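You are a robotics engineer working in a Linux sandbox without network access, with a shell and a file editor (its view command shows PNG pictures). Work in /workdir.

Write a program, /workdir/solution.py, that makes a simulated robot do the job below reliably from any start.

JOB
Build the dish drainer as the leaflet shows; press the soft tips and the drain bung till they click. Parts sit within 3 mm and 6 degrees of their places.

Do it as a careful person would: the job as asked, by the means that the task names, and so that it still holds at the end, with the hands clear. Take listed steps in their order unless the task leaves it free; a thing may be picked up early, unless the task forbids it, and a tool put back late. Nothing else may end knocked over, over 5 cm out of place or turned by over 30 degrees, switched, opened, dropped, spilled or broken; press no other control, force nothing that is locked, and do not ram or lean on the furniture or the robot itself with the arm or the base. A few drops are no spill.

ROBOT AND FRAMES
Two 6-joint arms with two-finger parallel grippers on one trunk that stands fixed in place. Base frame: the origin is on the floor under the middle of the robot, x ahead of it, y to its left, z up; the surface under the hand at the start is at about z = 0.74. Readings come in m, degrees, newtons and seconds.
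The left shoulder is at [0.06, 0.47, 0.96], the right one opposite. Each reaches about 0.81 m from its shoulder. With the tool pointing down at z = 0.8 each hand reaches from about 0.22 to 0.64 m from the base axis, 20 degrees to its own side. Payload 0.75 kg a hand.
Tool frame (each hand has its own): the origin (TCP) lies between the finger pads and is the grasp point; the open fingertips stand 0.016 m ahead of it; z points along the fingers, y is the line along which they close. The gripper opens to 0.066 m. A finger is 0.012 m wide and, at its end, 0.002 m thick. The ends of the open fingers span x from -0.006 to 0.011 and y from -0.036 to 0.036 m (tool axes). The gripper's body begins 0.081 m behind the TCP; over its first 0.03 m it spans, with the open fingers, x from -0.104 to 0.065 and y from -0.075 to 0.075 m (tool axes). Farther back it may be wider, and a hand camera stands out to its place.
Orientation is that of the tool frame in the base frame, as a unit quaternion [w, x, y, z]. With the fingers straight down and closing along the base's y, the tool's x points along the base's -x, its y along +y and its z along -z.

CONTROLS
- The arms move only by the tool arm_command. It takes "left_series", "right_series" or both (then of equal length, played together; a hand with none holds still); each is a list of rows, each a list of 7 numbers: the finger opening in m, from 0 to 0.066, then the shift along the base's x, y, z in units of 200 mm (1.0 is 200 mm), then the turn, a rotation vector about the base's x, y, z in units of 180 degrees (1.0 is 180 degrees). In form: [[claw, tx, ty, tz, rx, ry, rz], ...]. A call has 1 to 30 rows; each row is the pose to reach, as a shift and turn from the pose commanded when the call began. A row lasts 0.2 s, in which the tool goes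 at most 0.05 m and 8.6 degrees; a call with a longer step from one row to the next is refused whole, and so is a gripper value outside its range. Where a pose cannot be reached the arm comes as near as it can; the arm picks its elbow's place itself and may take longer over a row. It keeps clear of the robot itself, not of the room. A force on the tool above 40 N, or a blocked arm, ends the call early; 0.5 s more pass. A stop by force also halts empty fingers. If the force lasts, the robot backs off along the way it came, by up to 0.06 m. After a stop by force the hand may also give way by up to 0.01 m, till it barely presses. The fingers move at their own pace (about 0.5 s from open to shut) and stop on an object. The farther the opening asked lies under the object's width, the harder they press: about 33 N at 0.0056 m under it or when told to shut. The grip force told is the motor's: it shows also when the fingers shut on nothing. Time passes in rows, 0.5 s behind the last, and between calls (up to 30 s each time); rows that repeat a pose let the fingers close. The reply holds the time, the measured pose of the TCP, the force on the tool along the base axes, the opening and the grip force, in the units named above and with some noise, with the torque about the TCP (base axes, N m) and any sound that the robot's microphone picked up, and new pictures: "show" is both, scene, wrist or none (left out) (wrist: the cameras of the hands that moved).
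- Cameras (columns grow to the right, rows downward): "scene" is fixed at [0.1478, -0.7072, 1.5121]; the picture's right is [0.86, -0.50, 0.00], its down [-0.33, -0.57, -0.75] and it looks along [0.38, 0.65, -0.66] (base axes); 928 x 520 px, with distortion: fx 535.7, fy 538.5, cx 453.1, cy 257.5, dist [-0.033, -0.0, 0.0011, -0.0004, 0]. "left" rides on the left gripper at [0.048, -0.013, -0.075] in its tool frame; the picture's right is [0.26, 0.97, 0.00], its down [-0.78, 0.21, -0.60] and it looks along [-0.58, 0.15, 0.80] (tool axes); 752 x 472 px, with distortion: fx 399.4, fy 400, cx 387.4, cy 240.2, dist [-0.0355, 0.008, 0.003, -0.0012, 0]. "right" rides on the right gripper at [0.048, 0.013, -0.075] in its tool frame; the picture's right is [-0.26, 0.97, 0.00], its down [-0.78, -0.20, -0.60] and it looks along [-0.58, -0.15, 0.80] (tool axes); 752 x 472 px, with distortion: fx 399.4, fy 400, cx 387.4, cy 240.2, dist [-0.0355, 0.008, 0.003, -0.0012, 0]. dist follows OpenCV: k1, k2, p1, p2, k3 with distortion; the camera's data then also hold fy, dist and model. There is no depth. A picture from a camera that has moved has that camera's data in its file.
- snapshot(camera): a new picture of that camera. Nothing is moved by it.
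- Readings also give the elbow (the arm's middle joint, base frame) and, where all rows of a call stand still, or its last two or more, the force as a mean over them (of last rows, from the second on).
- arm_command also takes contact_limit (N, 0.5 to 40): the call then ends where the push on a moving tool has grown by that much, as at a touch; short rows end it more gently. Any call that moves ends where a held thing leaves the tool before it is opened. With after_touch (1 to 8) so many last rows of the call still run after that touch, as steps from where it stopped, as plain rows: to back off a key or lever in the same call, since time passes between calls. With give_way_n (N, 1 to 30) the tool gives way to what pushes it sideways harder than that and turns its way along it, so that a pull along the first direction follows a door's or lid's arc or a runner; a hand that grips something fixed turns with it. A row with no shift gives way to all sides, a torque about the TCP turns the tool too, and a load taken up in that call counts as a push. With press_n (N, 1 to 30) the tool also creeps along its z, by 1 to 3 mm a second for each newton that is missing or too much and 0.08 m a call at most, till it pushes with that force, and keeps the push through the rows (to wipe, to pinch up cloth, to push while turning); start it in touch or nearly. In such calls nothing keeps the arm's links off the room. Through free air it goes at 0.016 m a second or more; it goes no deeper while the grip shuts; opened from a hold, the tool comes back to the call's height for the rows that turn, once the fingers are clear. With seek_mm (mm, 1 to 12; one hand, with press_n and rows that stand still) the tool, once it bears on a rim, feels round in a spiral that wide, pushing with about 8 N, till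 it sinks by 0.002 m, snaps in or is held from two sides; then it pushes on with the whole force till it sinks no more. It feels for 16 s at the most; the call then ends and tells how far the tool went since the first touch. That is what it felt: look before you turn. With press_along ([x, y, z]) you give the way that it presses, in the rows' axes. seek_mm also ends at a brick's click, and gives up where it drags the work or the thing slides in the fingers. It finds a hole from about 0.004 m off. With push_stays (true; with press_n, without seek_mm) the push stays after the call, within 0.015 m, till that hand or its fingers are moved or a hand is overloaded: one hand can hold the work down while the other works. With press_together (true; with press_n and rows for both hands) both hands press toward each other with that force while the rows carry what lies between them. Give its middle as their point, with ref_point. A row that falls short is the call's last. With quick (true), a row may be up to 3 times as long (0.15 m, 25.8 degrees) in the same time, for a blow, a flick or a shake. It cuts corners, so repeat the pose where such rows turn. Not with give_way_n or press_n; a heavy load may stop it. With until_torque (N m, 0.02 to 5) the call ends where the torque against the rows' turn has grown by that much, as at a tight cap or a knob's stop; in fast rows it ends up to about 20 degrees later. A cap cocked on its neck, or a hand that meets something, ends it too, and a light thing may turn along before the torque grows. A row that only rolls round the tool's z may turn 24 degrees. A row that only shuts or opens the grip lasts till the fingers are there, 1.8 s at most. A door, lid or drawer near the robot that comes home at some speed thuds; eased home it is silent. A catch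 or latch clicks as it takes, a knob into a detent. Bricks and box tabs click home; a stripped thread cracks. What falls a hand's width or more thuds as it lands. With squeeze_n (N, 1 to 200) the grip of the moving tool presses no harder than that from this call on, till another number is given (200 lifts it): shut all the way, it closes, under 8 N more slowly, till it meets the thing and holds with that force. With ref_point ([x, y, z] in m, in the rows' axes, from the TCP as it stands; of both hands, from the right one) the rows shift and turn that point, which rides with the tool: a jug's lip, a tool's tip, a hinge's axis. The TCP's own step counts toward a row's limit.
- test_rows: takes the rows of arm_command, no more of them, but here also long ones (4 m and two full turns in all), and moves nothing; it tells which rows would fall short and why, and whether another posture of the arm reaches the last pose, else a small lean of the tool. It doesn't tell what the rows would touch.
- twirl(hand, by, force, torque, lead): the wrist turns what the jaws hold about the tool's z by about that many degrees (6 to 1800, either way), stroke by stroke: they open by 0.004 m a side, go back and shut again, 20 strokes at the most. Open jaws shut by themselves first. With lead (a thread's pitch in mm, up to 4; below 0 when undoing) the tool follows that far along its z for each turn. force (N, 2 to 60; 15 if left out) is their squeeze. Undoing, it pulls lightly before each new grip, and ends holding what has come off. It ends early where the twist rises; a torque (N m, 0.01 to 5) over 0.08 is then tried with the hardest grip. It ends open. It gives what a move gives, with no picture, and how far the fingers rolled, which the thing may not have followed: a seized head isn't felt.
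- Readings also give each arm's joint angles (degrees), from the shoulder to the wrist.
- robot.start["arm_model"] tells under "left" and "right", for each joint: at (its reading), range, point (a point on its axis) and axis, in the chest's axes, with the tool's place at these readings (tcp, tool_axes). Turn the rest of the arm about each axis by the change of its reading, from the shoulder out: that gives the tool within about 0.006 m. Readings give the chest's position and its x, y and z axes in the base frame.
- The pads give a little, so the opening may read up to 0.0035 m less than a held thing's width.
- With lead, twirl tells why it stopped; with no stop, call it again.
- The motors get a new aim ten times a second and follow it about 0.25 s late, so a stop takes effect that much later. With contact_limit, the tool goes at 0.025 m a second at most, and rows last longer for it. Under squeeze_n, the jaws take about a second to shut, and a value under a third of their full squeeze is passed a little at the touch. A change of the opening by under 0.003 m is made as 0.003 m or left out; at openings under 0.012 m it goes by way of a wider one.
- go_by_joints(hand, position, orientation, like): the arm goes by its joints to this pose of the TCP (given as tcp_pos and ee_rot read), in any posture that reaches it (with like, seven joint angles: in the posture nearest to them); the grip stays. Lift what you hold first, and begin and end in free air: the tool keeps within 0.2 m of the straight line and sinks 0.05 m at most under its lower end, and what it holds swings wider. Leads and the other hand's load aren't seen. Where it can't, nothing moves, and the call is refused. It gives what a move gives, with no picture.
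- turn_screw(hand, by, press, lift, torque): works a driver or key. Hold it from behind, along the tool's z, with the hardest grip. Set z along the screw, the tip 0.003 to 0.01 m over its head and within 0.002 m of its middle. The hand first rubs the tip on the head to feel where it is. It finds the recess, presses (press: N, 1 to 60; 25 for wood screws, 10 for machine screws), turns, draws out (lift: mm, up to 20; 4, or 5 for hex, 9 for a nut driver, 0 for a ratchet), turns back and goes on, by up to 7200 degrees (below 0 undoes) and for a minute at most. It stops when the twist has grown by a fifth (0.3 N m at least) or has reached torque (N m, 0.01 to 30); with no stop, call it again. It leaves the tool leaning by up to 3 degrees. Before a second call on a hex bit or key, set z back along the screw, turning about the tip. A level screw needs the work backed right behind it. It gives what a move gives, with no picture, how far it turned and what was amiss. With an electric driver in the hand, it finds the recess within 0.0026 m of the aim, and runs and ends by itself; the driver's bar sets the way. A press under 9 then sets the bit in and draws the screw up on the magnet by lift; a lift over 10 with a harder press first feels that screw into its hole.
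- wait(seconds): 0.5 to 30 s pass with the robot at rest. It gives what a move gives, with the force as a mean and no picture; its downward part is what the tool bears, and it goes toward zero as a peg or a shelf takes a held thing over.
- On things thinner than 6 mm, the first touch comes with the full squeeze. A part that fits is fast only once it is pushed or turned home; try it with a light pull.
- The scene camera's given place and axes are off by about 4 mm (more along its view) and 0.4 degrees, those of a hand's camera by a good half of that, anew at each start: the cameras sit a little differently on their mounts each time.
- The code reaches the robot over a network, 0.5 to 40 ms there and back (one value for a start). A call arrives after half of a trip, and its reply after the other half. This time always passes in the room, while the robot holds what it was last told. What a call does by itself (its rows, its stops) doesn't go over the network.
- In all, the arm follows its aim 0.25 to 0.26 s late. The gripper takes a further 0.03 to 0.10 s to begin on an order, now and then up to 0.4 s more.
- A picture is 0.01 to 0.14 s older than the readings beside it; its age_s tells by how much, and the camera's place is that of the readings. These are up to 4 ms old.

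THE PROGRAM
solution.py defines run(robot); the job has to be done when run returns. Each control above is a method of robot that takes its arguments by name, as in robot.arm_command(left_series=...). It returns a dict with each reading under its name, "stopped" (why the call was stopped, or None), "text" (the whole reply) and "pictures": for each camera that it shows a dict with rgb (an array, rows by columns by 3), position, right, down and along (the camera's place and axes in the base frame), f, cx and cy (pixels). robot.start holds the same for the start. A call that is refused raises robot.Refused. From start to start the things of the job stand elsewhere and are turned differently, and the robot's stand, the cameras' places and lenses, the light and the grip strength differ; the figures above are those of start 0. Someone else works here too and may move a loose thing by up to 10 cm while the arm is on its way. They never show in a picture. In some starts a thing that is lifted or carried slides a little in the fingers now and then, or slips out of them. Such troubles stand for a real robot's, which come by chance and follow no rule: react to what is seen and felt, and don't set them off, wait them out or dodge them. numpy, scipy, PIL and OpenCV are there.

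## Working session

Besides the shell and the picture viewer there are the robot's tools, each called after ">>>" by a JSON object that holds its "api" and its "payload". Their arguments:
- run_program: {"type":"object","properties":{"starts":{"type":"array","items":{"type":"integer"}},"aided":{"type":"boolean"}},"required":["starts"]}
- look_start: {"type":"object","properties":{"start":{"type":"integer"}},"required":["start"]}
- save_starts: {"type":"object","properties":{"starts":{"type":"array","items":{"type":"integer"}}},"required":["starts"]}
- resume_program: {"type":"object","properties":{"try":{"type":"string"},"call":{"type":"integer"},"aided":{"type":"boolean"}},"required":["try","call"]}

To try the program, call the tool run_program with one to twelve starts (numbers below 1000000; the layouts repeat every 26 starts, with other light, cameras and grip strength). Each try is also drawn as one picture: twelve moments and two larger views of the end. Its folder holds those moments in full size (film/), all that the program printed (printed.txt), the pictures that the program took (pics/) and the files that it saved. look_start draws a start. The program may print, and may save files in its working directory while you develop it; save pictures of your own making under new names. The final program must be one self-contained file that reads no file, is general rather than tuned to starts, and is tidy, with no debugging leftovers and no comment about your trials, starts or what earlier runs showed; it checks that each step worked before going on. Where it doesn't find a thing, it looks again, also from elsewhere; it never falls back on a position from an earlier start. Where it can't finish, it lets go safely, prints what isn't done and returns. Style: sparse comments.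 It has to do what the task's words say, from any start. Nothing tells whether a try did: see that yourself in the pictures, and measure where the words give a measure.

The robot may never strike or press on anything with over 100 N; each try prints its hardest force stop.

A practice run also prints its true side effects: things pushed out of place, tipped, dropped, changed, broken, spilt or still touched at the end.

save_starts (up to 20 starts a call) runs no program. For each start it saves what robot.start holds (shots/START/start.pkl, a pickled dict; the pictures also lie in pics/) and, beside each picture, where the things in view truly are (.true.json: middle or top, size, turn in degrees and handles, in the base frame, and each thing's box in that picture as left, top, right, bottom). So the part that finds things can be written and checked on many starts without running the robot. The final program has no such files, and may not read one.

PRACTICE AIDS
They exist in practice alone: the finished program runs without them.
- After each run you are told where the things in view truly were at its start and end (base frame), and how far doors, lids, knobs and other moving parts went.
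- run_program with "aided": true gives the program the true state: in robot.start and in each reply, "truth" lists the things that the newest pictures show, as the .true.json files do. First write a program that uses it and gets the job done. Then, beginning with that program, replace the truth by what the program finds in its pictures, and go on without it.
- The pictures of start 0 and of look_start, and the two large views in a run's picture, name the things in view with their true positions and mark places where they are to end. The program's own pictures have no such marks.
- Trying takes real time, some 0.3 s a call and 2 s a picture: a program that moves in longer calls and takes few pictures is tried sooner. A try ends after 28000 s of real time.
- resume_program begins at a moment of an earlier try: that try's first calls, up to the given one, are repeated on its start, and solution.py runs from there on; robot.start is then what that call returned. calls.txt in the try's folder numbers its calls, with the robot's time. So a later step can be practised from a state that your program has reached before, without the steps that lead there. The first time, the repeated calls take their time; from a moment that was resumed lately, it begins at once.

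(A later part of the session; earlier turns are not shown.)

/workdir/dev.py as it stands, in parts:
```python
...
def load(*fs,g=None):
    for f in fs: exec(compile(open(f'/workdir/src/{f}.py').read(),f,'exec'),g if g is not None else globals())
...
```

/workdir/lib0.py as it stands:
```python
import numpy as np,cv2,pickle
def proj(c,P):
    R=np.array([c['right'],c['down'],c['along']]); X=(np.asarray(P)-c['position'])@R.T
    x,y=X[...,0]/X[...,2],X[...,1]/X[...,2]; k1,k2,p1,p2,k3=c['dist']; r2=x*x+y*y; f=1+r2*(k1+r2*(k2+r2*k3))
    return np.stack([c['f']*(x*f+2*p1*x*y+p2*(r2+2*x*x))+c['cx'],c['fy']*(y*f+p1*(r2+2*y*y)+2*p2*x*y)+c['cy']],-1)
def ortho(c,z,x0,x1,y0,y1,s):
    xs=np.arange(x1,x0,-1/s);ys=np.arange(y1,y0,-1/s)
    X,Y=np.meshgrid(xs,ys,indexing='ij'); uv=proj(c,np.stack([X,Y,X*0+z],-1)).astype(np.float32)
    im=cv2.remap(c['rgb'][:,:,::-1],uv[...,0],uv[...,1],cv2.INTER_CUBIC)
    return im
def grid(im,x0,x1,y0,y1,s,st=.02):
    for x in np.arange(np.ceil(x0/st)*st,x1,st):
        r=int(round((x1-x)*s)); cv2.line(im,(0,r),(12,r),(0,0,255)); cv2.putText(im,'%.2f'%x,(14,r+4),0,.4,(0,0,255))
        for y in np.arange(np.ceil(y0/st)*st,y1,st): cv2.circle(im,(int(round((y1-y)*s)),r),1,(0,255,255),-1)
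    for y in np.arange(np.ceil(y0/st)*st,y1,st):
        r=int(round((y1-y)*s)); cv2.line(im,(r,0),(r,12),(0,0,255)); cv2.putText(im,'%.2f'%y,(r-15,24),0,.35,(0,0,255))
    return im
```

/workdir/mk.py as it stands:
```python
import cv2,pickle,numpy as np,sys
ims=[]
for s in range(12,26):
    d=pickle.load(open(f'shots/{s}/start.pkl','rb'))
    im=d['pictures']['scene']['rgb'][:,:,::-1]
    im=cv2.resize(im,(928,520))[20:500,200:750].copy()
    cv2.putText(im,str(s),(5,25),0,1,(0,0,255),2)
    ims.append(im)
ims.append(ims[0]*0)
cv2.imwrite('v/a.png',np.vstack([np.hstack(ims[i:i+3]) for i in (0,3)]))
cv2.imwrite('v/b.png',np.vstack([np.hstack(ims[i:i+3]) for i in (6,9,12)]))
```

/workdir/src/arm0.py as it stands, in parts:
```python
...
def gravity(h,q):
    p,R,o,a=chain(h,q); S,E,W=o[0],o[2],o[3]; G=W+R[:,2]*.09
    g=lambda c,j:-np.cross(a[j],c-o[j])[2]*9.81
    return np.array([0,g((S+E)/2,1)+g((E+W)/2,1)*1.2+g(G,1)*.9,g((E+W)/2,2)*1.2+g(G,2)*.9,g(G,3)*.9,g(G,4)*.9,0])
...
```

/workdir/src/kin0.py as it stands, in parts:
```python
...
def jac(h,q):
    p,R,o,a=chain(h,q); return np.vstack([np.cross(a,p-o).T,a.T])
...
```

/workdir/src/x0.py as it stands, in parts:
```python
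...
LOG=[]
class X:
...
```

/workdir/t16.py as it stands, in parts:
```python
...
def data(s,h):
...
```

View /workdir/v/a.png

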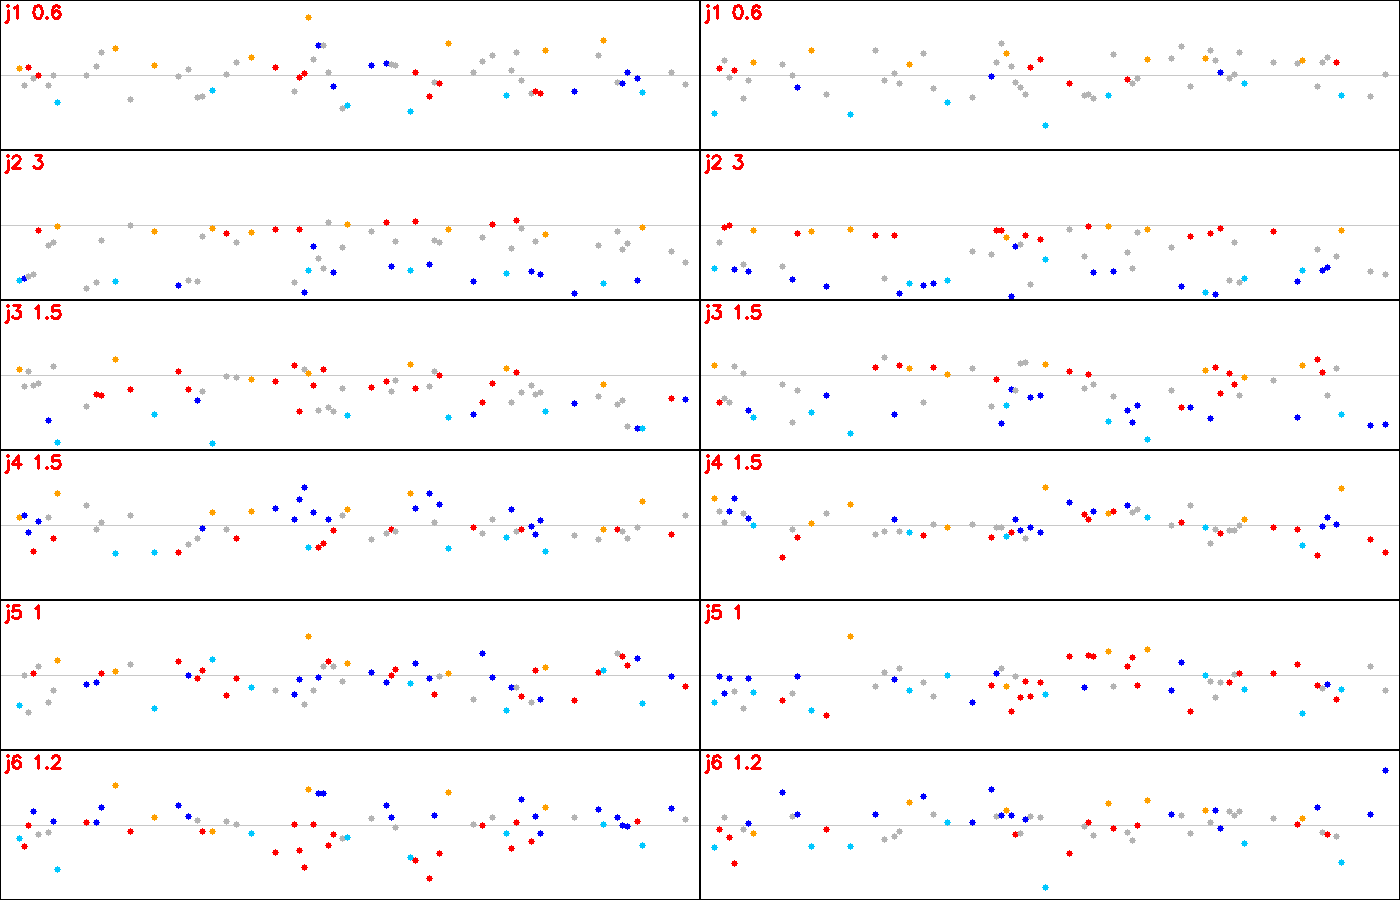

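```bash
cd /workdir; cat > t18.py <<'E'
exec(open('t16.py').read().split('for LAG')[0])
S=data(1,'left')
for a in S[1:22]:
    print(a['n'],'%.1f'%a['T'],'c0',a['cm'][0]-a['q0'],'c1',a['cm'][min(1,a['n'])]-a['q0'],'cl',(a['cm'][-1]-a['q0'])[3:],'dq',a['q1']-a['q0']) if not a['big'] else print('big',a['q1'])
E
python3 t18.py
```

```text
0 2.5 c0 [ 0.03 -0.37  0.23 -0.59 -0.53  0.35] c1 [ 0.03 -0.37  0.23 -0.59 -0.53  0.35] cl [-0.59 -0.53  0.35] dq [ 0.02  0.04  0.07  0.01 -0.03  0.01]
0 2.6 c0 [ 0.   -0.41  0.16 -0.6  -0.5   0.34] c1 [ 0.   -0.41  0.16 -0.6  -0.5   0.34] cl [-0.6  -0.5   0.34] dq [-0.01  0.03  0.08 -0.04 -0.04 -0.01]
0 2.5 c0 [ 0.01 -0.44  0.08 -0.56 -0.46  0.35] c1 [ 0.01 -0.44  0.08 -0.56 -0.46  0.35] cl [-0.56 -0.46  0.35] dq [ 0.01  0.04  0.05  0.01 -0.03  0.  ]
big [-11.08   5.77 106.51 -18.02  41.81  71.78]
2 1.0 c0 [ 0.05 -2.2   0.11  0.14 -0.41 -0.21] c1 [-0.02 -2.54 -0.19  0.1  -0.03 -0.12] cl [ 0.1  -0.03 -0.12] dq [ 0.06 -0.41  0.04 -0.1  -0.02  0.22]
1 0.7 c0 [-0.08 -2.13 -0.23  0.2  -0.01 -0.34] c1 [ 0.14 -2.08  0.09 -0.26 -0.51  0.18] cl [-0.26 -0.51  0.18] dq [ 0.08 -0.03  0.02 -0.11 -0.    0.19]
2 1.0 c0 [ 0.06 -2.05  0.07 -0.15 -0.5  -0.01] c1 [-0.11 -1.99 -0.2   0.07  0.32 -0.18] cl [ 0.07  0.32 -0.18] dq [-0.08 -0.02  0.01  0.6   0.3  -0.4 ]
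3 1.1 c0 [-0.03 -1.97 -0.21 -0.52  0.02  0.22] c1 [ 0.16  0.34 -0.16 -0.23  0.14 -0.15] cl [-0.23  0.14 -0.15] dq [ 0.17  0.57  0.01 -0.29  0.02  0.  ]
2 0.9 c0 [-0.   -0.23 -0.17  0.06  0.12 -0.15] c1 [-0.05 -2.74 -0.87 -0.13 -0.48  0.07] cl [-0.09 -0.22  0.  ] dq [ 0.02 -0.11 -0.01 -0.02 -0.11  0.18]
3 1.2 c0 [-0.02 -1.65 -0.44 -0.07 -0.11 -0.18] c1 [-0.08 -0.86 -0.98  0.18 -0.35 -0.12] cl [ 0.18 -0.35 -0.12] dq [ 0.   -0.03 -0.08  0.02  0.02 -0.  ]
1 0.7 c0 [-0.08 -0.83 -0.9   0.16 -0.37 -0.12] c1 [-0.02 -0.71  0.16  0.03 -0.24 -0.03] cl [ 0.03 -0.24 -0.03] dq [-0.02  0.01 -0.02  0.3  -0.03 -0.08]
big [-32.85  42.62  51.32  25.5   50.02 -30.7 ]
0 1.0 c0 [-0.22 -0.06 -1.35  0.64  0.19 -0.72] c1 [-0.22 -0.06 -1.35  0.64  0.19 -0.72] cl [ 0.64  0.19 -0.72] dq [-0.   -0.   -0.02  0.01 -0.03  0.  ]
0 1.5 c0 [-0.22 -0.05 -1.33  0.63  0.22 -0.72] c1 [-0.22 -0.05 -1.33  0.63  0.22 -0.72] cl [ 0.63  0.22 -0.72] dq [-0.01  0.06 -0.14  0.    0.07  0.  ]
0 3.5 c0 [-0.21 -0.12 -1.19  0.62  0.14 -0.72] c1 [-0.21 -0.12 -1.19  0.62  0.14 -0.72] cl [ 0.62  0.14 -0.72] dq [-0.03  0.06 -0.17  0.07  0.01 -0.03]
0 8.6 c0 [-0.17 -0.18 -1.02  0.55  0.13 -0.69] c1 [-0.17 -0.18 -1.02  0.55  0.13 -0.69] cl [ 0.55  0.13 -0.69] dq [-0.02  0.19 -0.32  0.01  0.07  0.  ]
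3 1.1 c0 [-0.15 -0.37 -0.7   0.55  0.06 -0.69] c1 [ 0.23 -2.14 -0.86  0.35 -0.5   0.12] cl [ 0.2  -0.24  0.  ] dq [ 0.04 -0.06  0.13  0.1  -0.26  0.  ]
1 0.8 c0 [ 0.05 -1.62 -0.62  0.1   0.02 -0.  ] c1 [ 0.01 -2.56 -0.68  0.4  -0.43  0.25] cl [ 0.4  -0.43  0.25] dq [ 0.02 -0.01 -0.04  0.01 -0.3   0.21]
4 1.5 c0 [-0.   -2.55 -0.64  0.38 -0.12  0.04] c1 [-0.    0.5  -0.87  0.29 -0.2  -0.15] cl [ 0.16 -0.15 -0.01] dq [ 0.08  0.64  0.04  0.2  -0.01 -0.09]
1 0.7 c0 [-0.08 -1.42 -0.52 -0.04 -0.14  0.09] c1 [ 0.07 -2.32 -0.02 -0.1  -0.2  -0.06] cl [-0.1  -0.2  -0.06] dq [-0.   -0.02  0.37  0.   -0.1  -0.1 ]
3 1.2 c0 [ 0.07 -2.31 -0.39 -0.1  -0.09  0.03] c1 [ 0.18 -0.61 -0.3   0.04  0.12 -0.13] cl [ 0.04  0.12 -0.13] dq [-0.    0.01  0.11 -0.01  0.1  -0.4 ]
```

```bash
cd /workdir; cat > t19.py <<'E'
from dev import *
Rot=Rotation
exec(open('src/kin0.py').read()); LOG=[]; exec(open('src/arm0.py').read())
L=[r for r in pickle.load(open('runs/007_start1/log.pkl','rb')) if r['hand']=='left']
h='left'; X=[];
for r in L[:48]:
    q=r['q']; tau=-jac(h,q).T@np.r_[r[h+'_wrist_force'],r[h+'_ft_torque']]; X.append((np.degrees(r['qc']-q),tau,gravity(h,q)))
for e,t,g in X[::3]+X[-14:]: print(e,t,g[1:5])
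E
python3 t19.py
```

```text
[ 0.27 -0.36 -0.99 -0.51 -0.91  0.92] [-0.15 -1.78 -5.42  0.14 -4.18  0.1 ] [10.86  4.97 -0.03  0.56]
[-0.28 -2.94 -1.25  0.18  0.43 -0.16] [ 0.38 -4.55 -3.2   0.13 -0.96  0.02] [10.87  4.97 -0.02  0.56]
[-0.16 -0.4  -0.07  0.04 -0.37 -0.04] [-0.99  3.69  3.02 -0.14  1.02  0.06] [10.89  4.94 -0.02  0.56]
[-0.03 -2.87 -1.16 -0.23  0.04  0.14] [ 0.02 -4.33 -3.26 -0.01 -1.1  -0.04] [10.86  4.97 -0.02  0.56]
[ 0.16 -0.53 -0.2   0.09 -0.26 -0.22] [0.7  2.44 2.31 0.09 0.83 0.  ] [10.89  4.94 -0.02  0.56]
[ 0.13 -0.5  -0.29  0.09 -0.21 -0.23] [ 0.23  2.73  2.13  0.01  0.64 -0.  ] [10.89  4.94 -0.02  0.56]
[ 0.12 -0.58 -0.31  0.1  -0.2  -0.21] [ 0.15  3.07  2.75 -0.02  1.02 -0.02] [10.89  4.93 -0.02  0.56]
[ 0.07 -0.4  -0.3   0.16 -0.13 -0.29] [ 0.27  3.29  3.   -0.04  1.11 -0.04] [10.89  4.93 -0.02  0.56]
[ 0.05 -0.38 -0.22  0.22 -0.19 -0.36] [0.01 3.4  2.97 0.04 1.06 0.05] [10.9   4.92 -0.02  0.56]
[ 0.28 -2.13  0.3   0.05  0.51  0.03] [ 0.32  0.08  3.98  0.02  2.96 -0.06] [6.55 4.05 0.   0.  ]
[ 0.22 -0.1  -0.16 -0.2   0.11  0.31] [-0.18  2.16  1.88  0.01  0.2   0.05] [ 7.39  2.76 -0.    0.  ]
[ 0.22  0.25 -0.2  -0.21 -0.19  0.32] [ 0.35  4.82  1.63  0.14 -0.79  0.01] [ 7.5   2.61 -0.    0.  ]
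[ 0.03  2.21 -0.31 -0.34 -2.02  0.13] [-0.02 -0.01 -0.82 -0.15 -0.6  -0.1 ] [ 7.5   2.61 -0.    0.  ]
[ 0.23  1.66  0.2   0.16 -1.39  0.08] [-0.03  2.14  2.17 -0.03  0.36 -0.01] [7.31 2.96 0.   0.01]
[ 0.06 -1.19 -0.18  0.33 -0.7  -0.11] [ 0.02 -3.57 -2.87  0.01 -0.55  0.02] [7.25 3.14 0.   0.01]
[ 0.12 -0.7  -0.31  0.09  0.45 -0.16] [-0.05  4.95 -2.47 -0.04 -3.26 -0.02] [7.56 2.63 0.   0.  ]
[ 0.21  1.19 -0.26 -0.21 -1.    0.32] [-0.23  9.21  1.77 -0.04 -2.2   0.01] [ 7.5   2.61 -0.    0.  ]
[ 0.03  2.21 -0.31 -0.42 -2.02  0.15] [-0.08 -0.46 -0.96 -0.16 -0.53 -0.08] [ 7.5   2.61 -0.    0.  ]
[ 0.03  2.21 -0.31 -0.34 -2.02  0.13] [-0.02 -0.01 -0.82 -0.15 -0.6  -0.1 ] [ 7.5   2.61 -0.    0.  ]
[ 0.02  2.2  -0.31 -0.35 -2.02  0.13] [-0.16 -0.07 -1.   -0.22 -0.69 -0.12] [ 7.5   2.61 -0.    0.  ]
[-0.04  0.51 -0.33 -0.45 -1.71  0.3 ] [-0.05 -2.91 -2.36 -0.06 -0.19 -0.04] [ 7.14  3.22 -0.    0.02]
[ 0.23  1.66  0.2   0.16 -1.39  0.08] [-0.03  2.14  2.17 -0.03  0.36 -0.01] [7.31 2.96 0.   0.01]
[ 0.25  4.96 -0.38 -0.18 -4.49  0.28] [ 0.01  0.19 -1.07 -0.08 -0.47 -0.06] [7.54 2.63 0.   0.01]
[ 0.21 -5.06 -1.67 -0.08  5.39  0.13] [-0.38 -2.56 -2.01 -0.19 -0.12 -0.01] [ 7.22  2.98  0.   -0.01]
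[ 0.06 -1.19 -0.18  0.33 -0.7  -0.11] [ 0.02 -3.57 -2.87  0.01 -0.55  0.02] [7.25 3.14 0.   0.01]
[ 0.01  0.89  0.06 -0.25 -0.16  0.41] [-0.26  2.19  2.15 -0.04  0.38  0.03] [ 7.35  2.92 -0.    0.01]
[ 0.34  0.04 -0.36  0.05 -0.35  0.1 ] [ 0.21 -0.09 -2.57 -0.   -1.73 -0.03] [ 7.53  2.67  0.   -0.  ]
[ 0.12 -0.7  -0.31  0.09  0.45 -0.16] [-0.05  4.95 -2.47 -0.04 -3.26 -0.02] [7.56 2.63 0.   0.  ]
[ 0.12 -0.7  -0.31  0.09  0.45 -0.16] [ 0.27  5.66 -2.23  0.03 -3.14 -0.06] [7.56 2.63 0.   0.  ]
[ 0.1  -3.41 -0.82  0.09  2.02 -0.17] [-0.1  -2.82 -2.39 -0.07 -0.24 -0.03] [ 7.18  3.18  0.   -0.02]
```

```bash
cd /workdir; mkdir -p old; mv t*.py lib0.py mk.py old/; cp -r src old/src0; cp dev.py m0.py old/; rm V.pkl; cat > src/a_base.py <<'E'
"""Builds the dish drainer. Places are in the kit's frame: the origin lies on the table under the tray's middle."""
import numpy as np
import cv2
from numpy.linalg import norm
from scipy.spatial.transform import Rotation

MM, DEG = 1e-3, np.pi / 180
EX, EY, EZ = np.eye(3)


class Trouble(Exception):
    """A step did not work out."""


# ---------------------------------------------------------------- geometry (poses are 4 x 4 matrices)

def unit(v):
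    v = np.asarray(v, float)
    return v / (norm(v, axis=-1, keepdims=True) + 1e-12)


def angle(a, b):
    return np.arccos(np.clip((unit(a) * unit(b)).sum(-1), -1, 1))


def wrap(a):
    return (a + np.pi) % (2 * np.pi) - np.pi


def about(axis, a):
    a = np.asarray(a, float)
    i, j = (axis + 1) % 3, (axis + 2) % 3
    R = np.zeros(a.shape + (3, 3))
    R[..., axis, axis] = 1
    R[..., i, i] = R[..., j, j] = np.cos(a)
    R[..., j, i] = np.sin(a)
    R[..., i, j] = -R[..., j, i]
    return R


def rot_x(a):
    return about(0, a)


def rot_y(a):
    return about(1, a)


def rot_z(a):
    return about(2, a)


def turn(v):
    return cv2.Rodrigues(np.asarray(v, float))[0]


def turn_of(R):
    return Rotation.from_matrix(R).as_rotvec()


def nearest_rotation(M):
    U, _, V = np.linalg.svd(M)
    return U @ V


def axes(z, y):
    """Rotation with this z axis and a y axis as near as can be to the given one."""
    z = unit(z)
    x = unit(np.cross(y, z))
    return np.stack(np.broadcast_arrays(x, np.cross(z, x), z), -1)


def pose(p=(0, 0, 0), R=np.eye(3)):
    p = np.asarray(p, float)
    T = np.zeros(np.broadcast_shapes(p.shape[:-1], R.shape[:-2]) + (4, 4))
    T[..., :3, :3], T[..., :3, 3], T[..., 3, 3] = R, p, 1
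    return T


def inverse(T):
    R = np.swapaxes(T[..., :3, :3], -1, -2)
    return pose(-(R @ T[..., :3, 3:])[..., 0], R)


def moved(T, P):
    """The points P carried by the pose or poses T."""
    P = np.asarray(P, float)
    if P.ndim == 1:
        return T[..., :3, :3] @ P + T[..., :3, 3]
    return P @ np.swapaxes(T[..., :3, :3], -1, -2) + T[..., None, :3, 3]


def offset(A, B):
    """Shift and turn that take pose B to pose A."""
    return np.r_[A[:3, 3] - B[:3, 3], turn_of(A[:3, :3] @ B[:3, :3].T)]


def nudged(T, x):
    return pose(T[:3, 3] + x[:3], turn(x[3:]) @ T[:3, :3])


def raised(T, height):
    return pose(np.multiply.outer(height, EZ)) @ T


def spread(shift, turning):
    """Information matrix of a pose that is known to so many metres and radians."""
    return np.diag(1 / np.r_[np.broadcast_to(shift, 3), np.broadcast_to(turning, 3)] ** 2.)


def corners(low, high):
    return np.array([[x, y, z] for x in (low[0], high[0]) for y in (low[1], high[1]) for z in (low[2], high[2])], float)


def grid(*values):
    return [a.ravel() for a in np.meshgrid(*values, indexing='ij')]
E
cat > src/b_cam.py <<'E'


# ---------------------------------------------------------------- pictures and edge fitting

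GREY, WHITE, YELLOW, TEAL, ORANGE, LIT = range(6)
MIXES = [(.34, .4, .26), (0, .2, .8), (.8, .5, -1.3), (-1, .6, .4), (1, -.4, -.6)]


class Picture:
    """A picture with its lens, its camera's pose T (right, down, along) and the depth of what hides the view."""

    def __init__(self, data):
        self.rgb = np.asarray(data['rgb'])
        self.h, self.w = self.rgb.shape[:2]
        self.f = np.array([data['f'], data.get('fy', data['f'])], float)
        self.c = np.array([data['cx'], data['cy']], float)
        self.dist = np.array(data.get('dist', np.zeros(5)), float)
        self.T = pose(data['position'], nearest_rotation(np.array([data['right'], data['down'], data['along']], float).T))
        self.robot = np.full((self.h, self.w), 9, np.float32)
        self.front = self.robot
        self.layers = {}

    @property
    def eye(self):
        return self.T[:3, 3]

    def layer(self, kind):
        """Log brightness or a log colour ratio, so that contrast does not depend on the light."""
        if not self.layers:
            self.layers['log'] = np.log(cv2.GaussianBlur(self.rgb.astype(np.float32), (0, 0), .7) + 10)
        if kind == LIT and kind not in self.layers:
            grey = np.exp(self.layer(GREY))
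            self.layers[kind] = np.clip(grey / np.percentile(grey[::4, ::4], 80), .4, .75).astype(np.float32) * 2
        if kind not in self.layers:
            self.layers[kind] = cv2.transform(self.layers['log'], np.array([MIXES[kind]], np.float32))
        return self.layers[kind]

    def lens(self, X):
        z = np.maximum(X[..., 2], 1e-3)
        x, y = X[..., 0] / z, X[..., 1] / z
        k1, k2, p1, p2, k3 = self.dist
        r2 = np.minimum(x * x + y * y, 2.5)
        g = 1 + r2 * (k1 + r2 * (k2 + r2 * k3))
        xc, yc = np.clip(x, -1.6, 1.6), np.clip(y, -1.6, 1.6)
        u = x * g + 2 * p1 * xc * yc + p2 * (r2 + 2 * xc * xc)
        v = y * g + 2 * p2 * xc * yc + p1 * (r2 + 2 * yc * yc)
        return np.stack([u, v], -1) * self.f + self.c

    def local(self, P):
        return (np.asarray(P) - self.eye) @ self.T[:3, :3]

    def project(self, P):
        return self.lens(self.local(P))

    def ray(self, uv):
        uv = np.asarray(uv, float)
        n = cv2.undistortPoints(((uv - self.c) / self.f).reshape(-1, 1, 2), np.eye(3), self.dist).reshape(uv.shape)
        return unit(np.concatenate([n, np.ones(uv.shape[:-1] + (1,))], -1) @ self.T[:3, :3].T)

    def on_plane(self, uv, z):
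        d = self.ray(uv)
        return self.eye + d * ((z - self.eye[2]) / np.minimum(d[..., 2], -1e-3))[..., None]

    def open_at(self, uv, depth, border=3):
        ok = (depth > .015) & (uv >= border).all(-1) & (uv < np.array([self.w, self.h]) - 1 - border).all(-1)
        ij = np.where(ok[..., None], np.round(uv), 0).astype(int)
        return ok & (self.front[ij[..., 1], ij[..., 0]] > depth)

    def shows(self, P, border=3):
        X = self.local(P)
        return self.open_at(self.lens(X), X[..., 2], border)

    def sample(self, image, uv):
        flat = uv.astype(np.float32).reshape(-1, uv.shape[-2], 2)
        out = [cv2.remap(image, b, None, cv2.INTER_LINEAR, borderMode=cv2.BORDER_REPLICATE)
               for b in np.array_split(flat, len(flat) // 30000 + 1)]
        return np.concatenate(out).reshape(uv.shape[:-1] + image.shape[2:])

    def outline(self, P, grow=0):
        """Mask of a convex solid."""
        mask = np.zeros((self.h, self.w), np.uint8)
        X = self.local(P)
        ahead = X[:, 2] > .008
        if ahead.any():
            a, b = X[ahead][:, None], X[~ahead][None]
            cut = a + (b - a) * ((a[..., 2] - .008) / (a[..., 2] - b[..., 2]))[..., None]
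            X = np.vstack([X[ahead], cut.reshape(-1, 3)])
            hull = cv2.convexHull((X[:, :2] / X[:, 2:]).astype(np.float32))[:, 0]
            rim = (hull[:, None] + (np.roll(hull, -1, 0) - hull)[:, None] * np.linspace(0, 1, 8)[:, None]).reshape(-1, 2)
            poly = np.clip(self.lens(np.c_[rim, np.ones(len(rim))]), -9000, 9000).round().astype(np.int32)
            cv2.fillPoly(mask, [poly], 1)
            if grow:
                cv2.polylines(mask, [poly], True, 1, 2 * grow)
        return mask > 0

    def hide_robot(self, P, grow, depth=None):
        mask = self.outline(P, grow)
        depth = self.local(P.mean(0))[2] if depth is None else depth
        self.robot[mask] = np.minimum(self.robot[mask], depth)

    def hide(self, balls):
        """From now on these balls (x, y, z, radius) and the robot hide what lies behind them."""
        X = self.local(balls[:, :3])
        uv = self.lens(X)
        size = balls[:, 3] * self.f[0] * norm(X, axis=1) / np.maximum(X[:, 2], .02) ** 2 + 2
        near = (X[:, 2] > .02) & (np.abs(uv - self.c) < self.c + 30 + size[:, None]).all(1)
        front = np.full_like(self.robot, 9)
        for i in sorted(np.nonzero(near)[0], key=lambda i: -X[i, 2]):
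            cv2.circle(front, (round(uv[i, 0]), round(uv[i, 1])), round(size[i]), X[i, 2] + .002, -1)
        self.front = np.minimum(front, self.robot)


# An edge set has one row for each point: place (3), tangent (3), outward (3), layer, sign, weight, length.
# The sign is +1 where the layer grows outward, -1 where it falls and 0 where it may do either.

def edges(P, T, O, kind, sign, weight, length):
    P = np.atleast_2d(P)
    E = np.empty((len(P), 13))
    E[:, :3], E[:, 3:6], E[:, 6:9] = P, T, O
    E[:, 9], E[:, 10], E[:, 11], E[:, 12] = kind, sign, weight, length
    return E


def line(a, b, outward, kind, sign, weight=1., step=.004):
    a, b = np.asarray(a, float), np.asarray(b, float)
    n = max(2, int(norm(b - a) / step))
    return edges(a + (b - a) * ((np.arange(n) + .5) / n)[:, None], unit(b - a), outward, kind, sign, weight, norm(b - a) / n)


def rings(C, r, kind, sign, weight=1., n=16):
    """Level circles about one or more middles."""
    a = np.tile((np.arange(n) + .5) * 2 * np.pi / n, len(np.atleast_2d(C)))
    O = np.c_[np.cos(a), np.sin(a), 0 * a]
    return edges(np.repeat(np.atleast_2d(C), n, 0) + O * r, np.c_[-O[:, 1], O[:, 0], 0 * a], O, kind, sign, weight, 2 * np.pi * r / n)


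def rod(P, T, r, eye, kind, sign, weight, length):
    """Both outlines of a round rod that runs through the points P along T."""
    D = eye - P
    D = D - T * (D * T).sum(-1, keepdims=True)
    s = np.minimum(r / norm(D, axis=1), .9)[:, None]
    D = unit(D)
    side = np.cross(T, D) * np.sqrt(1 - s * s)
    return np.vstack([edges(P + o * r, T, o, kind, sign, weight, length) for o in (D * s + side, D * s - side)])


def facing(E, eye):
    """How squarely the outward side of each edge point faces the eye."""
    return (E[:, 6:9] * unit(eye - E[:, :3])).sum(1)


def placed(E, T):
    E = E.copy()
    E[:, :9] = (E[:, :9].reshape(-1, 3) @ T[:3, :3].T).reshape(-1, 9)
    E[:, :3] += T[:3, 3]
    return E


def in_picture(pic, E):
    """Pixel, outward normal and weight of each edge point."""
    uv, along, out = pic.project(np.stack([E[:, :3], E[:, :3] + E[:, 3:6] * 1e-4, E[:, :3] + E[:, 6:9] * 1e-4]))
    t = (along - uv) * 1e4
    size = norm(t, axis=1) + 1e-9
    n = np.c_[t[:, 1], -t[:, 0]] / size[:, None]
    n *= np.where((n * (out - uv)).sum(1) < 0, -1, 1)[:, None]
    return uv, n, E[:, 11] * np.minimum(1, size * E[:, 12] / 5)


def match(pic, E, reach, floor=.012):
    """For each edge point the nearest strong edge of its sign: pixel, normal, weight (0 if none), full weight."""
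    uv, n, w = in_picture(pic, E)
    steps = np.arange(-reach - 1, reach + 1.01, .5)
    t = np.c_[-n[:, 1], n[:, 0]]
    at = uv[:, None, None] + n[:, None, None] * steps[:, None] + t[:, None, None] * np.array([-1., 0, 1])[:, None, None]
    profile = np.zeros((len(E), len(steps)))
    for kind in np.unique(E[:, 9]):
        own = E[:, 9] == kind
        profile[own] = pic.sample(pic.layer(int(kind)), at[own]).mean(1)
    g = profile[:, 2:] - profile[:, :-2]
    g = np.where(E[:, 10:11] == 0, np.abs(g), g * E[:, 10:11])
    mid, s = g[:, 1:-1], steps[2:-2]
    peak = (mid >= g[:, :-2]) & (mid > g[:, 2:]) & (mid > floor)
    score = np.where(peak, np.sqrt(np.abs(mid)) * np.exp(-.5 * (s / (.6 * reach)) ** 2), 0)
    rows, k = np.arange(len(E)), score.argmax(1)
    a, b, c = g[rows, k], g[rows, k + 1], g[rows, k + 2]
    d = s[k] + .25 * (a - c) / np.minimum(a - 2 * b + c, -1e-9) * peak[rows, k]
    found = uv + n * d[:, None]
    good = peak[rows, k] * pic.open_at(found, pic.local(E[:, :3])[:, 2], 1) * np.clip(b / (4 * floor), 0, 1)
    return found, n, w * good, w


def seen_edges(pic, shape, T):
    E = placed(shape(moved(inverse(T), pic.eye)), T)
    return E[pic.shows(E[:, :3])]


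class Fit:
    """Pose T of a shape, fitted to the edges in some pictures. The guess counts with the information prior."""

    def __init__(self, pics, shape, guess, prior, reaches=(8, 5, 3, 2), start=None, floor=.012):
        T = guess if start is None else start
        self.info, self.share, self.support, self.missed = np.zeros((6, 6)), 0., 0., 0.
        for reach in reaches:
            sets = [(pic, seen_edges(pic, shape, T)) for pic in pics]
            found = [(pic, moved(inverse(T), E[:, :3])) + match(pic, E, reach, floor) for pic, E in sets if len(E)]
            if not found:
                break
            for _ in range(3):
                H, g, hit, total = np.zeros((6, 6)), np.zeros(6), 0., 1e-9
                for pic, local, uv, n, w, full in found:
                    P = moved(T, local)
                    at = pic.project(P + np.eye(4, 3, -1)[:, None] * 1e-5)
                    r = ((uv - at[0]) * n).sum(1)
                    S = ((at[1:] - at[0]) * n).sum(2).T * 1e5
                    J = np.c_[S, np.cross(P - T[:3, 3], S)]
                    k = w / (1 + (r / (.25 * reach)) ** 2)
                    H += J.T @ (J * k[:, None])
                    g += J.T @ (k * r)
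                    hit += (w * (np.abs(r) < 1.2)).sum()
                    total += full.sum()
                T = nudged(T, np.linalg.solve(H + prior, g - prior @ offset(T, guess)))
            self.info, self.support, self.share, self.missed = H, hit, hit / total, total - hit
        self.T, self.off = T, offset(T, guess)
        self.cov = np.linalg.inv(self.info + prior)


def fit_camera(pic, E, prior, reaches, start=None, floor=.012):
    """Fits the camera's pose to edges whose places are known; the picture is left as it was."""
    T = pic.T
    own = placed(E, inverse(T))
    fit = Fit([pic], lambda eye: own, T, prior, reaches, None if start is None else T @ inverse(start) @ T, floor)
    fit.T = T @ inverse(fit.T) @ T
    return fit


def slopes(pic, kind, blur=1.6):
    """Gradient of a layer, with strong and weak edges made much alike."""
    if ('slope', kind, blur) not in pic.layers:
        soft = cv2.GaussianBlur(pic.layer(kind), (0, 0), blur)
        gx, gy = cv2.Sobel(soft, -1, 1, 0, scale=1 / 8), cv2.Sobel(soft, -1, 0, 1, scale=1 / 8)
        size = np.sqrt((.032 / blur) ** 2 + gx * gx + gy * gy)
        pic.layers['slope', kind, blur] = np.dstack([gx / size, gy / size])
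    return pic.layers['slope', kind, blur]


def thinned(w, count):
    """About so many indices, drawn evenly by the weights w."""
    return np.nonzero(np.diff(np.floor(np.cumsum(np.r_[0, w]) * min(1., count / (w.sum() + 1e-9)))))[0]


def search_picture(pic, E, span, rolls=(0.,), keep=1, step=3):
    """Best shifts (pixels) and rolls about the picture's middle for laying the edge set on the picture."""
    uv, n, w = in_picture(pic, E)
    pick = thinned(w, 350)
    if len(pick) < 8:
        return []
    uv, n, E = uv[pick], n[pick], E[pick]
    du, dv = grid(*[np.arange(-span, span + 1, step)] * 2)
    pad = span + 60
    scores = np.zeros((len(rolls), len(du)))
    for kind in np.unique(E[:, 9]):
        G = np.pad(slopes(pic, int(kind)) * (pic.robot > 0)[..., None], ((pad, pad), (pad, pad), (0, 0)))
        own = E[:, 9] == kind
        for i, roll in enumerate(rolls):
            M = rot_z(roll)[:2, :2]
            at = np.round((uv[own] - pic.c) @ M.T + pic.c).astype(int) + pad
            dot = (G[at[:, 1:] + dv, at[:, :1] + du] * (n[own] @ M.T)[:, None]).sum(2)
            dot = np.maximum(np.where(E[own, 10:11] == 0, np.abs(dot), dot * E[own, 10:11]), 0)
            scores[i] += (dot * dot * dot).sum(0)
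    out = []
    for _ in range(keep):
        i, k = np.unravel_index(scores.argmax(), scores.shape)
        out.append((np.array([du[k], dv[k]], float), rolls[i]))
        scores[:, np.hypot(du - du[k], dv - dv[k]) < 3 * step] = 0
    return out
E
cat > src/c_kit.py <<'E'


# ---------------------------------------------------------------- the tray and its board

TABLE = .74
BOARD, FLOOR, RIM = .012, .019, .0307
BOARD_LOW, BOARD_HIGH = np.array([-.1194, -.399]), np.array([.1995, .399])
TRAY_HALF = np.array([.0962, .1511])
PEG_SOCKETS = np.array([(68, 120 - 52 * k, 38.4) for k in range(4)]) * MM
HOOP_SOCKETS = np.array([(x, 125 - 32 * k, 34.4) for k in range(6) for x in (-67, 23)]) * MM
DRAIN = np.array([-77, -108, 24.9]) * MM
CUP_SEATS = {'teal': np.array([-.018, -.108, FLOOR]), 'white': np.array([.052, -.108, FLOOR])}
PEG_HOLDERS = np.array([(5, -205 - 50 * k, 28.2) for k in range(4)]) * MM
HOOP_HOLDERS = np.array([(x, 185 + 36 * k, 26.3) for k in range(6) for x in (-55, 35)]) * MM
BUNG_HOLDER = np.array([125, 200, 19.1]) * MM
SIDES = np.array([EX, EY, -EX, -EY])


def rounded(half, r, z, step=.006):
    """Points and outward normals of a rectangle with round corners."""
    P, O = [], []
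    for k, o in enumerate(SIDES):
        a = np.pi / 2 * (k + np.arange(.125, 1, .25))
        arc = np.c_[np.cos(a), np.sin(a), 0 * a]
        inner = np.r_[half - r, 0]
        t = SIDES[(k + 1) % 4]
        length = abs(t @ inner)
        straight = o * (abs(o @ inner) + r) + np.outer(np.linspace(-length, length, int(2 * length / step) + 2), t)
        P += [straight, (o + t) * inner + arc * r]
        O += [np.tile(o, (len(straight), 1)), arc]
    return np.vstack(P) + EZ * z, np.vstack(O)


def socket_edges(tops, r, eye, hole, chamfer):
    inside = rings(tops - EZ * chamfer, hole, GREY, 1, n=12)
    D = eye - inside[:, :3]
    at_top = inside[:, 6:9] * hole + D * chamfer / D[:, 2:]
    heights = np.outer(np.linspace(.15, .85, 4), EZ) * (FLOOR - tops[0, 2])
    wall = rod((tops[:, None] + heights).reshape(-1, 3), EZ, r, eye, GREY, 1, .6, .003)
    foot = rings(tops * [1, 1, 0] + EZ * FLOOR, r, GREY, 1, .4)
    return [rings(tops, r, GREY, -1), inside[norm(at_top, axis=1) <= hole + .8 * chamfer + 1e-6], wall, foot[facing(foot, eye) > .12]]


def rail_edges(eye):
    out = []
    for seat in CUP_SEATS.values():
        for o in SIDES:
            t = np.cross(EZ, o)
            for d, face, top in ((.02665, -o, .0085), (.0305, o, .0111)):
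                P = seat + o * d + np.outer(np.linspace(-.017, .017, 8), t)
                seen = (eye - P) @ face / (eye - P)[:, 2] > .2
                out.append(edges(P + EZ * top, t, EZ, GREY, 1, .7, .005)[seen])
                if not (abs(P[0, 0] - .017) < .006 and face @ o > 0):
                    out.append(edges(P, t, face, GREY, 1, .7, .005)[seen])
    return out


def kit_edges(eye):
    """Edges of all that is fixed on the board."""
    out = socket_edges(PEG_SOCKETS, .00894, eye, .00488, .0016) + socket_edges(HOOP_SOCKETS, .0069, eye, .0029, .0016)
    out += socket_edges(DRAIN[None], .0104, eye, .0059, 0) + rail_edges(eye)
    P, O = rounded(TRAY_HALF, .0128, RIM)
    rim = edges(P, np.cross(EZ, O), O, GREY, 1, 1, .005)
    P, O = rounded(TRAY_HALF + [.0025, 0], .0174, BOARD)
    foot = edges(P, np.cross(EZ, O), O, GREY, 1, .5, .005)
    out += [rim[facing(rim, eye) < .1], foot[facing(foot, eye) > .4]]
    C = corners(np.r_[BOARD_LOW, 0], np.r_[BOARD_HIGH, 0])[[4, 6, 2, 0, 4]]
    for a, b, o in zip(C, C[1:], SIDES):
        out.append(line(a + (b - a) * .02, b - (b - a) * .02, o, YELLOW, -1, .5, .008))
        out[-1][:, 2] = 0 if (eye - a) @ o > 0 else BOARD
    for tops, r, limit in ((HOOP_HOLDERS, .00706, -.6), (PEG_HOLDERS, .00914, -.5), (BUNG_HOLDER, .01, -1)):
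        E = rings(tops, r, WHITE, -1)
        out.append(E[facing(E, eye) > limit])
    return np.vstack(out + [rings(BUNG_HOLDER, .006, WHITE, 1)])


def find_kit(pic):
    """Pose of the kit in the robot's frame, from the dark tray on its pale board, or None."""
    cell = .004
    xs, ys = np.arange(.1, 1., cell), np.arange(-.75, .75, cell)
    P = np.stack(np.meshgrid(xs, ys, [TABLE + .018], indexing='ij'), -1)[:, :, 0]
    uv, seen = pic.project(P), pic.shows(P)
    grey, yellow = (pic.sample(pic.layer(kind), uv) for kind in (GREY, YELLOW))
    if seen.sum() < 1000:
        return None
    dark = np.clip((np.percentile(grey[seen], 80) - grey - .35) / .3, 0, 1) * seen
    wood = np.clip((yellow - np.percentile(yellow[seen], 30) - .1) / .15, 0, 1) * (1 - dark) * seen
    x, y = np.meshgrid(np.arange(-62, 63) * cell, np.arange(-115, 116) * cell, indexing='ij')
    found = []
    for yaw in np.arange(-24, 25, 3) * DEG:
        own = np.stack([x, y], -1) @ rot_z(yaw)[:2, :2]
        tray = (np.abs(own) < TRAY_HALF).all(-1)
        board = ((own > BOARD_LOW) & (own < BOARD_HIGH)).all(-1)
        score = sum(cv2.filter2D(a.astype(np.float32), -1, b.astype(np.float32), borderType=cv2.BORDER_CONSTANT)
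                    for a, b in ((dark, tray * 1. - .3 * (board & ~tray)), (wood, board * 1.5 - tray * 3. - .5)))
        i, j = np.unravel_index(score.argmax(), score.shape)
        found.append((score[i, j], pose([xs[i], ys[j], TABLE], rot_z(yaw))))
    found.sort(key=lambda f: -f[0])
    prior = spread([.02, .02, .004], np.array([.4, .4, 3]) * DEG)
    best = max((Fit([pic], kit_edges, T, prior, (12, 8, 5, 3, 2)) for _, T in found[:2]), key=lambda f: f.support)
    return best.T if best.share > .3 and best.support > 60 else None
E
cat > dev.py <<'E'
import os
os.environ['OMP_NUM_THREADS']=os.environ['OPENBLAS_NUM_THREADS']='1'
import pickle,glob,json,sys,time
def load(*fs,g=None):
    for f in fs: exec(compile(open(f).read(),f,'exec'),g if g is not None else globals())
load(*sorted(glob.glob('/workdir/src/[a-w]_*.py')))
cv2.setNumThreads(1)
np.set_printoptions(precision=2,suppress=True,linewidth=190)
def bgr(pic,gain=1.3,sc=1): return cv2.resize(cv2.convertScaleAbs(pic.rgb[:,:,::-1],alpha=gain),None,fx=sc,fy=sc,interpolation=cv2.INTER_CUBIC)
def draw(pic,E,im=None,gain=1.3,sc=1,col=None):
    if im is None: im=bgr(pic,gain,sc)
    if len(E)==0: return im
    uv,n,w=in_picture(pic,E); f,_,g,_=match(pic,E,3)
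    for a,b,k in zip(uv,f,g):
        c=col or ((0,255,0) if k>0 and norm(a-b)<1.2 else (0,0,255))
        cv2.circle(im,tuple(np.round(((a+.5)*sc-.5)*16).astype(int)),10,c,-1,cv2.LINE_AA,4)
    return im
def crop(im,pic,P,r,sc=1):
    u,v=np.round((pic.project(P)+.5)*sc).astype(int); r=int(r*sc); u=int(np.clip(u,0,im.shape[1])); v=int(np.clip(v,0,im.shape[0]))
    return np.pad(im,((r,r),(r,r),(0,0)))[v:v+2*r,u:u+2*r].copy()
def sheet(ims,cols,name='v/a.png',sc=1):
    ims=[cv2.resize(i,None,fx=sc,fy=sc,interpolation=cv2.INTER_AREA) if sc!=1 else i for i in ims]
    H=max(i.shape[0] for i in ims);W=max(i.shape[1] for i in ims)
    ims=[np.pad(i,((0,H-i.shape[0]),(0,W-i.shape[1]),(0,0))) for i in ims]
    while len(ims)%cols: ims.append(ims[0]*0)
    cv2.imwrite('/workdir/'+name,np.vstack([np.hstack(ims[i:i+cols]) for i in range(0,len(ims),cols)]))
def label(im,t,s=.5): im=np.ascontiguousarray(im); cv2.putText(im,str(t),(3,14),0,s,(0,0,255),1,cv2.LINE_AA); return im
def start(s): return pickle.load(open(f'/workdir/shots/{s}/start.pkl','rb'))
def kit_true(s): s%=26; return pose([.528+.05*(s in(14,18)),.003+.05*(s in(6,18,23)),.74])
E
rm src/kin0.py src/arm0.py src/x0.py m0.py
cat > t.py <<'E'
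from dev import *
for s in range(26):
    pic=Picture(start(s)['pictures']['scene']); t=time.time(); T=find_kit(pic)
    if T is None: print(s,None); continue
    f=Fit([pic],kit_edges,T,spread(.001,.01),(2,))
    print(s,offset(T,kit_true(s))*[1e3,1e3,1e3,57,57,57],'%.2f %.0f %.2fs'%(f.share,f.support,time.time()-t))
E
python3 t.py
```

```text
0 [ 2.14  2.15  0.42  0.1   0.09 -0.23] 0.74 248 0.31s
1 [-5.3   0.49 -0.33 -0.14  0.33 -0.05] 0.78 285 0.29s
2 [ 5.73  5.88  3.23  0.13 -0.15  0.22] 0.79 301 0.32s
3 [  0.05   8.7  -13.5    0.25  -0.13   0.21] 0.75 341 0.31s
4 [-0.51 -3.89 -4.37 -0.    0.42  0.09] 0.74 240 0.31s
5 [ 7.61 -0.3  -0.54 -0.08 -0.08 -0.34] 0.75 228 0.31s
6 [-8.09 -4.11  3.12 -0.37 -0.04  0.28] 0.68 261 0.31s
7 [ 9.34  3.03  1.58  0.12 -0.11 -0.31] 0.69 244 0.29s
8 [-5.96  4.93  0.31  0.25  0.04 -0.14] 0.60 239 0.29s
9 [13.23 -0.07  6.89  0.04 -0.44 -0.29] 0.79 277 0.30s
10 [-4.94 -1.19  1.44 -0.09  0.43  0.38] 0.57 261 0.32s
11 [-2.69 -3.96  0.19 -0.03 -0.   -0.23] 0.75 346 0.33s
12 [-5.87 -5.19  0.25 -0.17  0.24  0.08] 0.44 179 0.30s
13 [-3.97 -4.26  0.58  0.31  0.34 -0.15] 0.74 246 0.30s
14 [ 2.81  1.84  6.83  0.02 -0.17 -0.07] 0.66 235 0.31s
15 [ 2.68  1.42 -0.63  0.1  -0.07 -0.22] 0.79 251 0.30s
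16 [ 3.66 -8.1   9.59 -0.54 -0.28  0.13] 0.68 252 0.32s
17 [  0.55   0.68 -11.61  -0.51   0.19   0.11] 0.80 275 0.34s
18 [ 2.34 -2.98  2.68 -0.32  0.1  -0.32] 0.76 289 0.35s
19 [-6.26 -3.56  0.58 -0.35  0.39 -0.11] 0.71 279 0.32s
20 [-6.26 -2.65  0.23 -0.01  0.23 -0.05] 0.66 238 0.34s
21 [-1.44  8.14  8.43  0.35 -0.32  0.46] 0.72 257 0.36s
22 [ 3.69  2.55 -2.58 -0.41 -0.17  0.02] 0.75 243 0.32s
23 [ 0.82  2.49  7.79  0.17 -0.13  0.07] 0.62 231 0.32s
24 [ 1.83  3.89 -0.56  0.   -0.02 -0.14] 0.79 267 0.31s
25 [ 6.38 -0.17  6.85  0.02 -0.34  0.06] 0.73 249 0.33s
```

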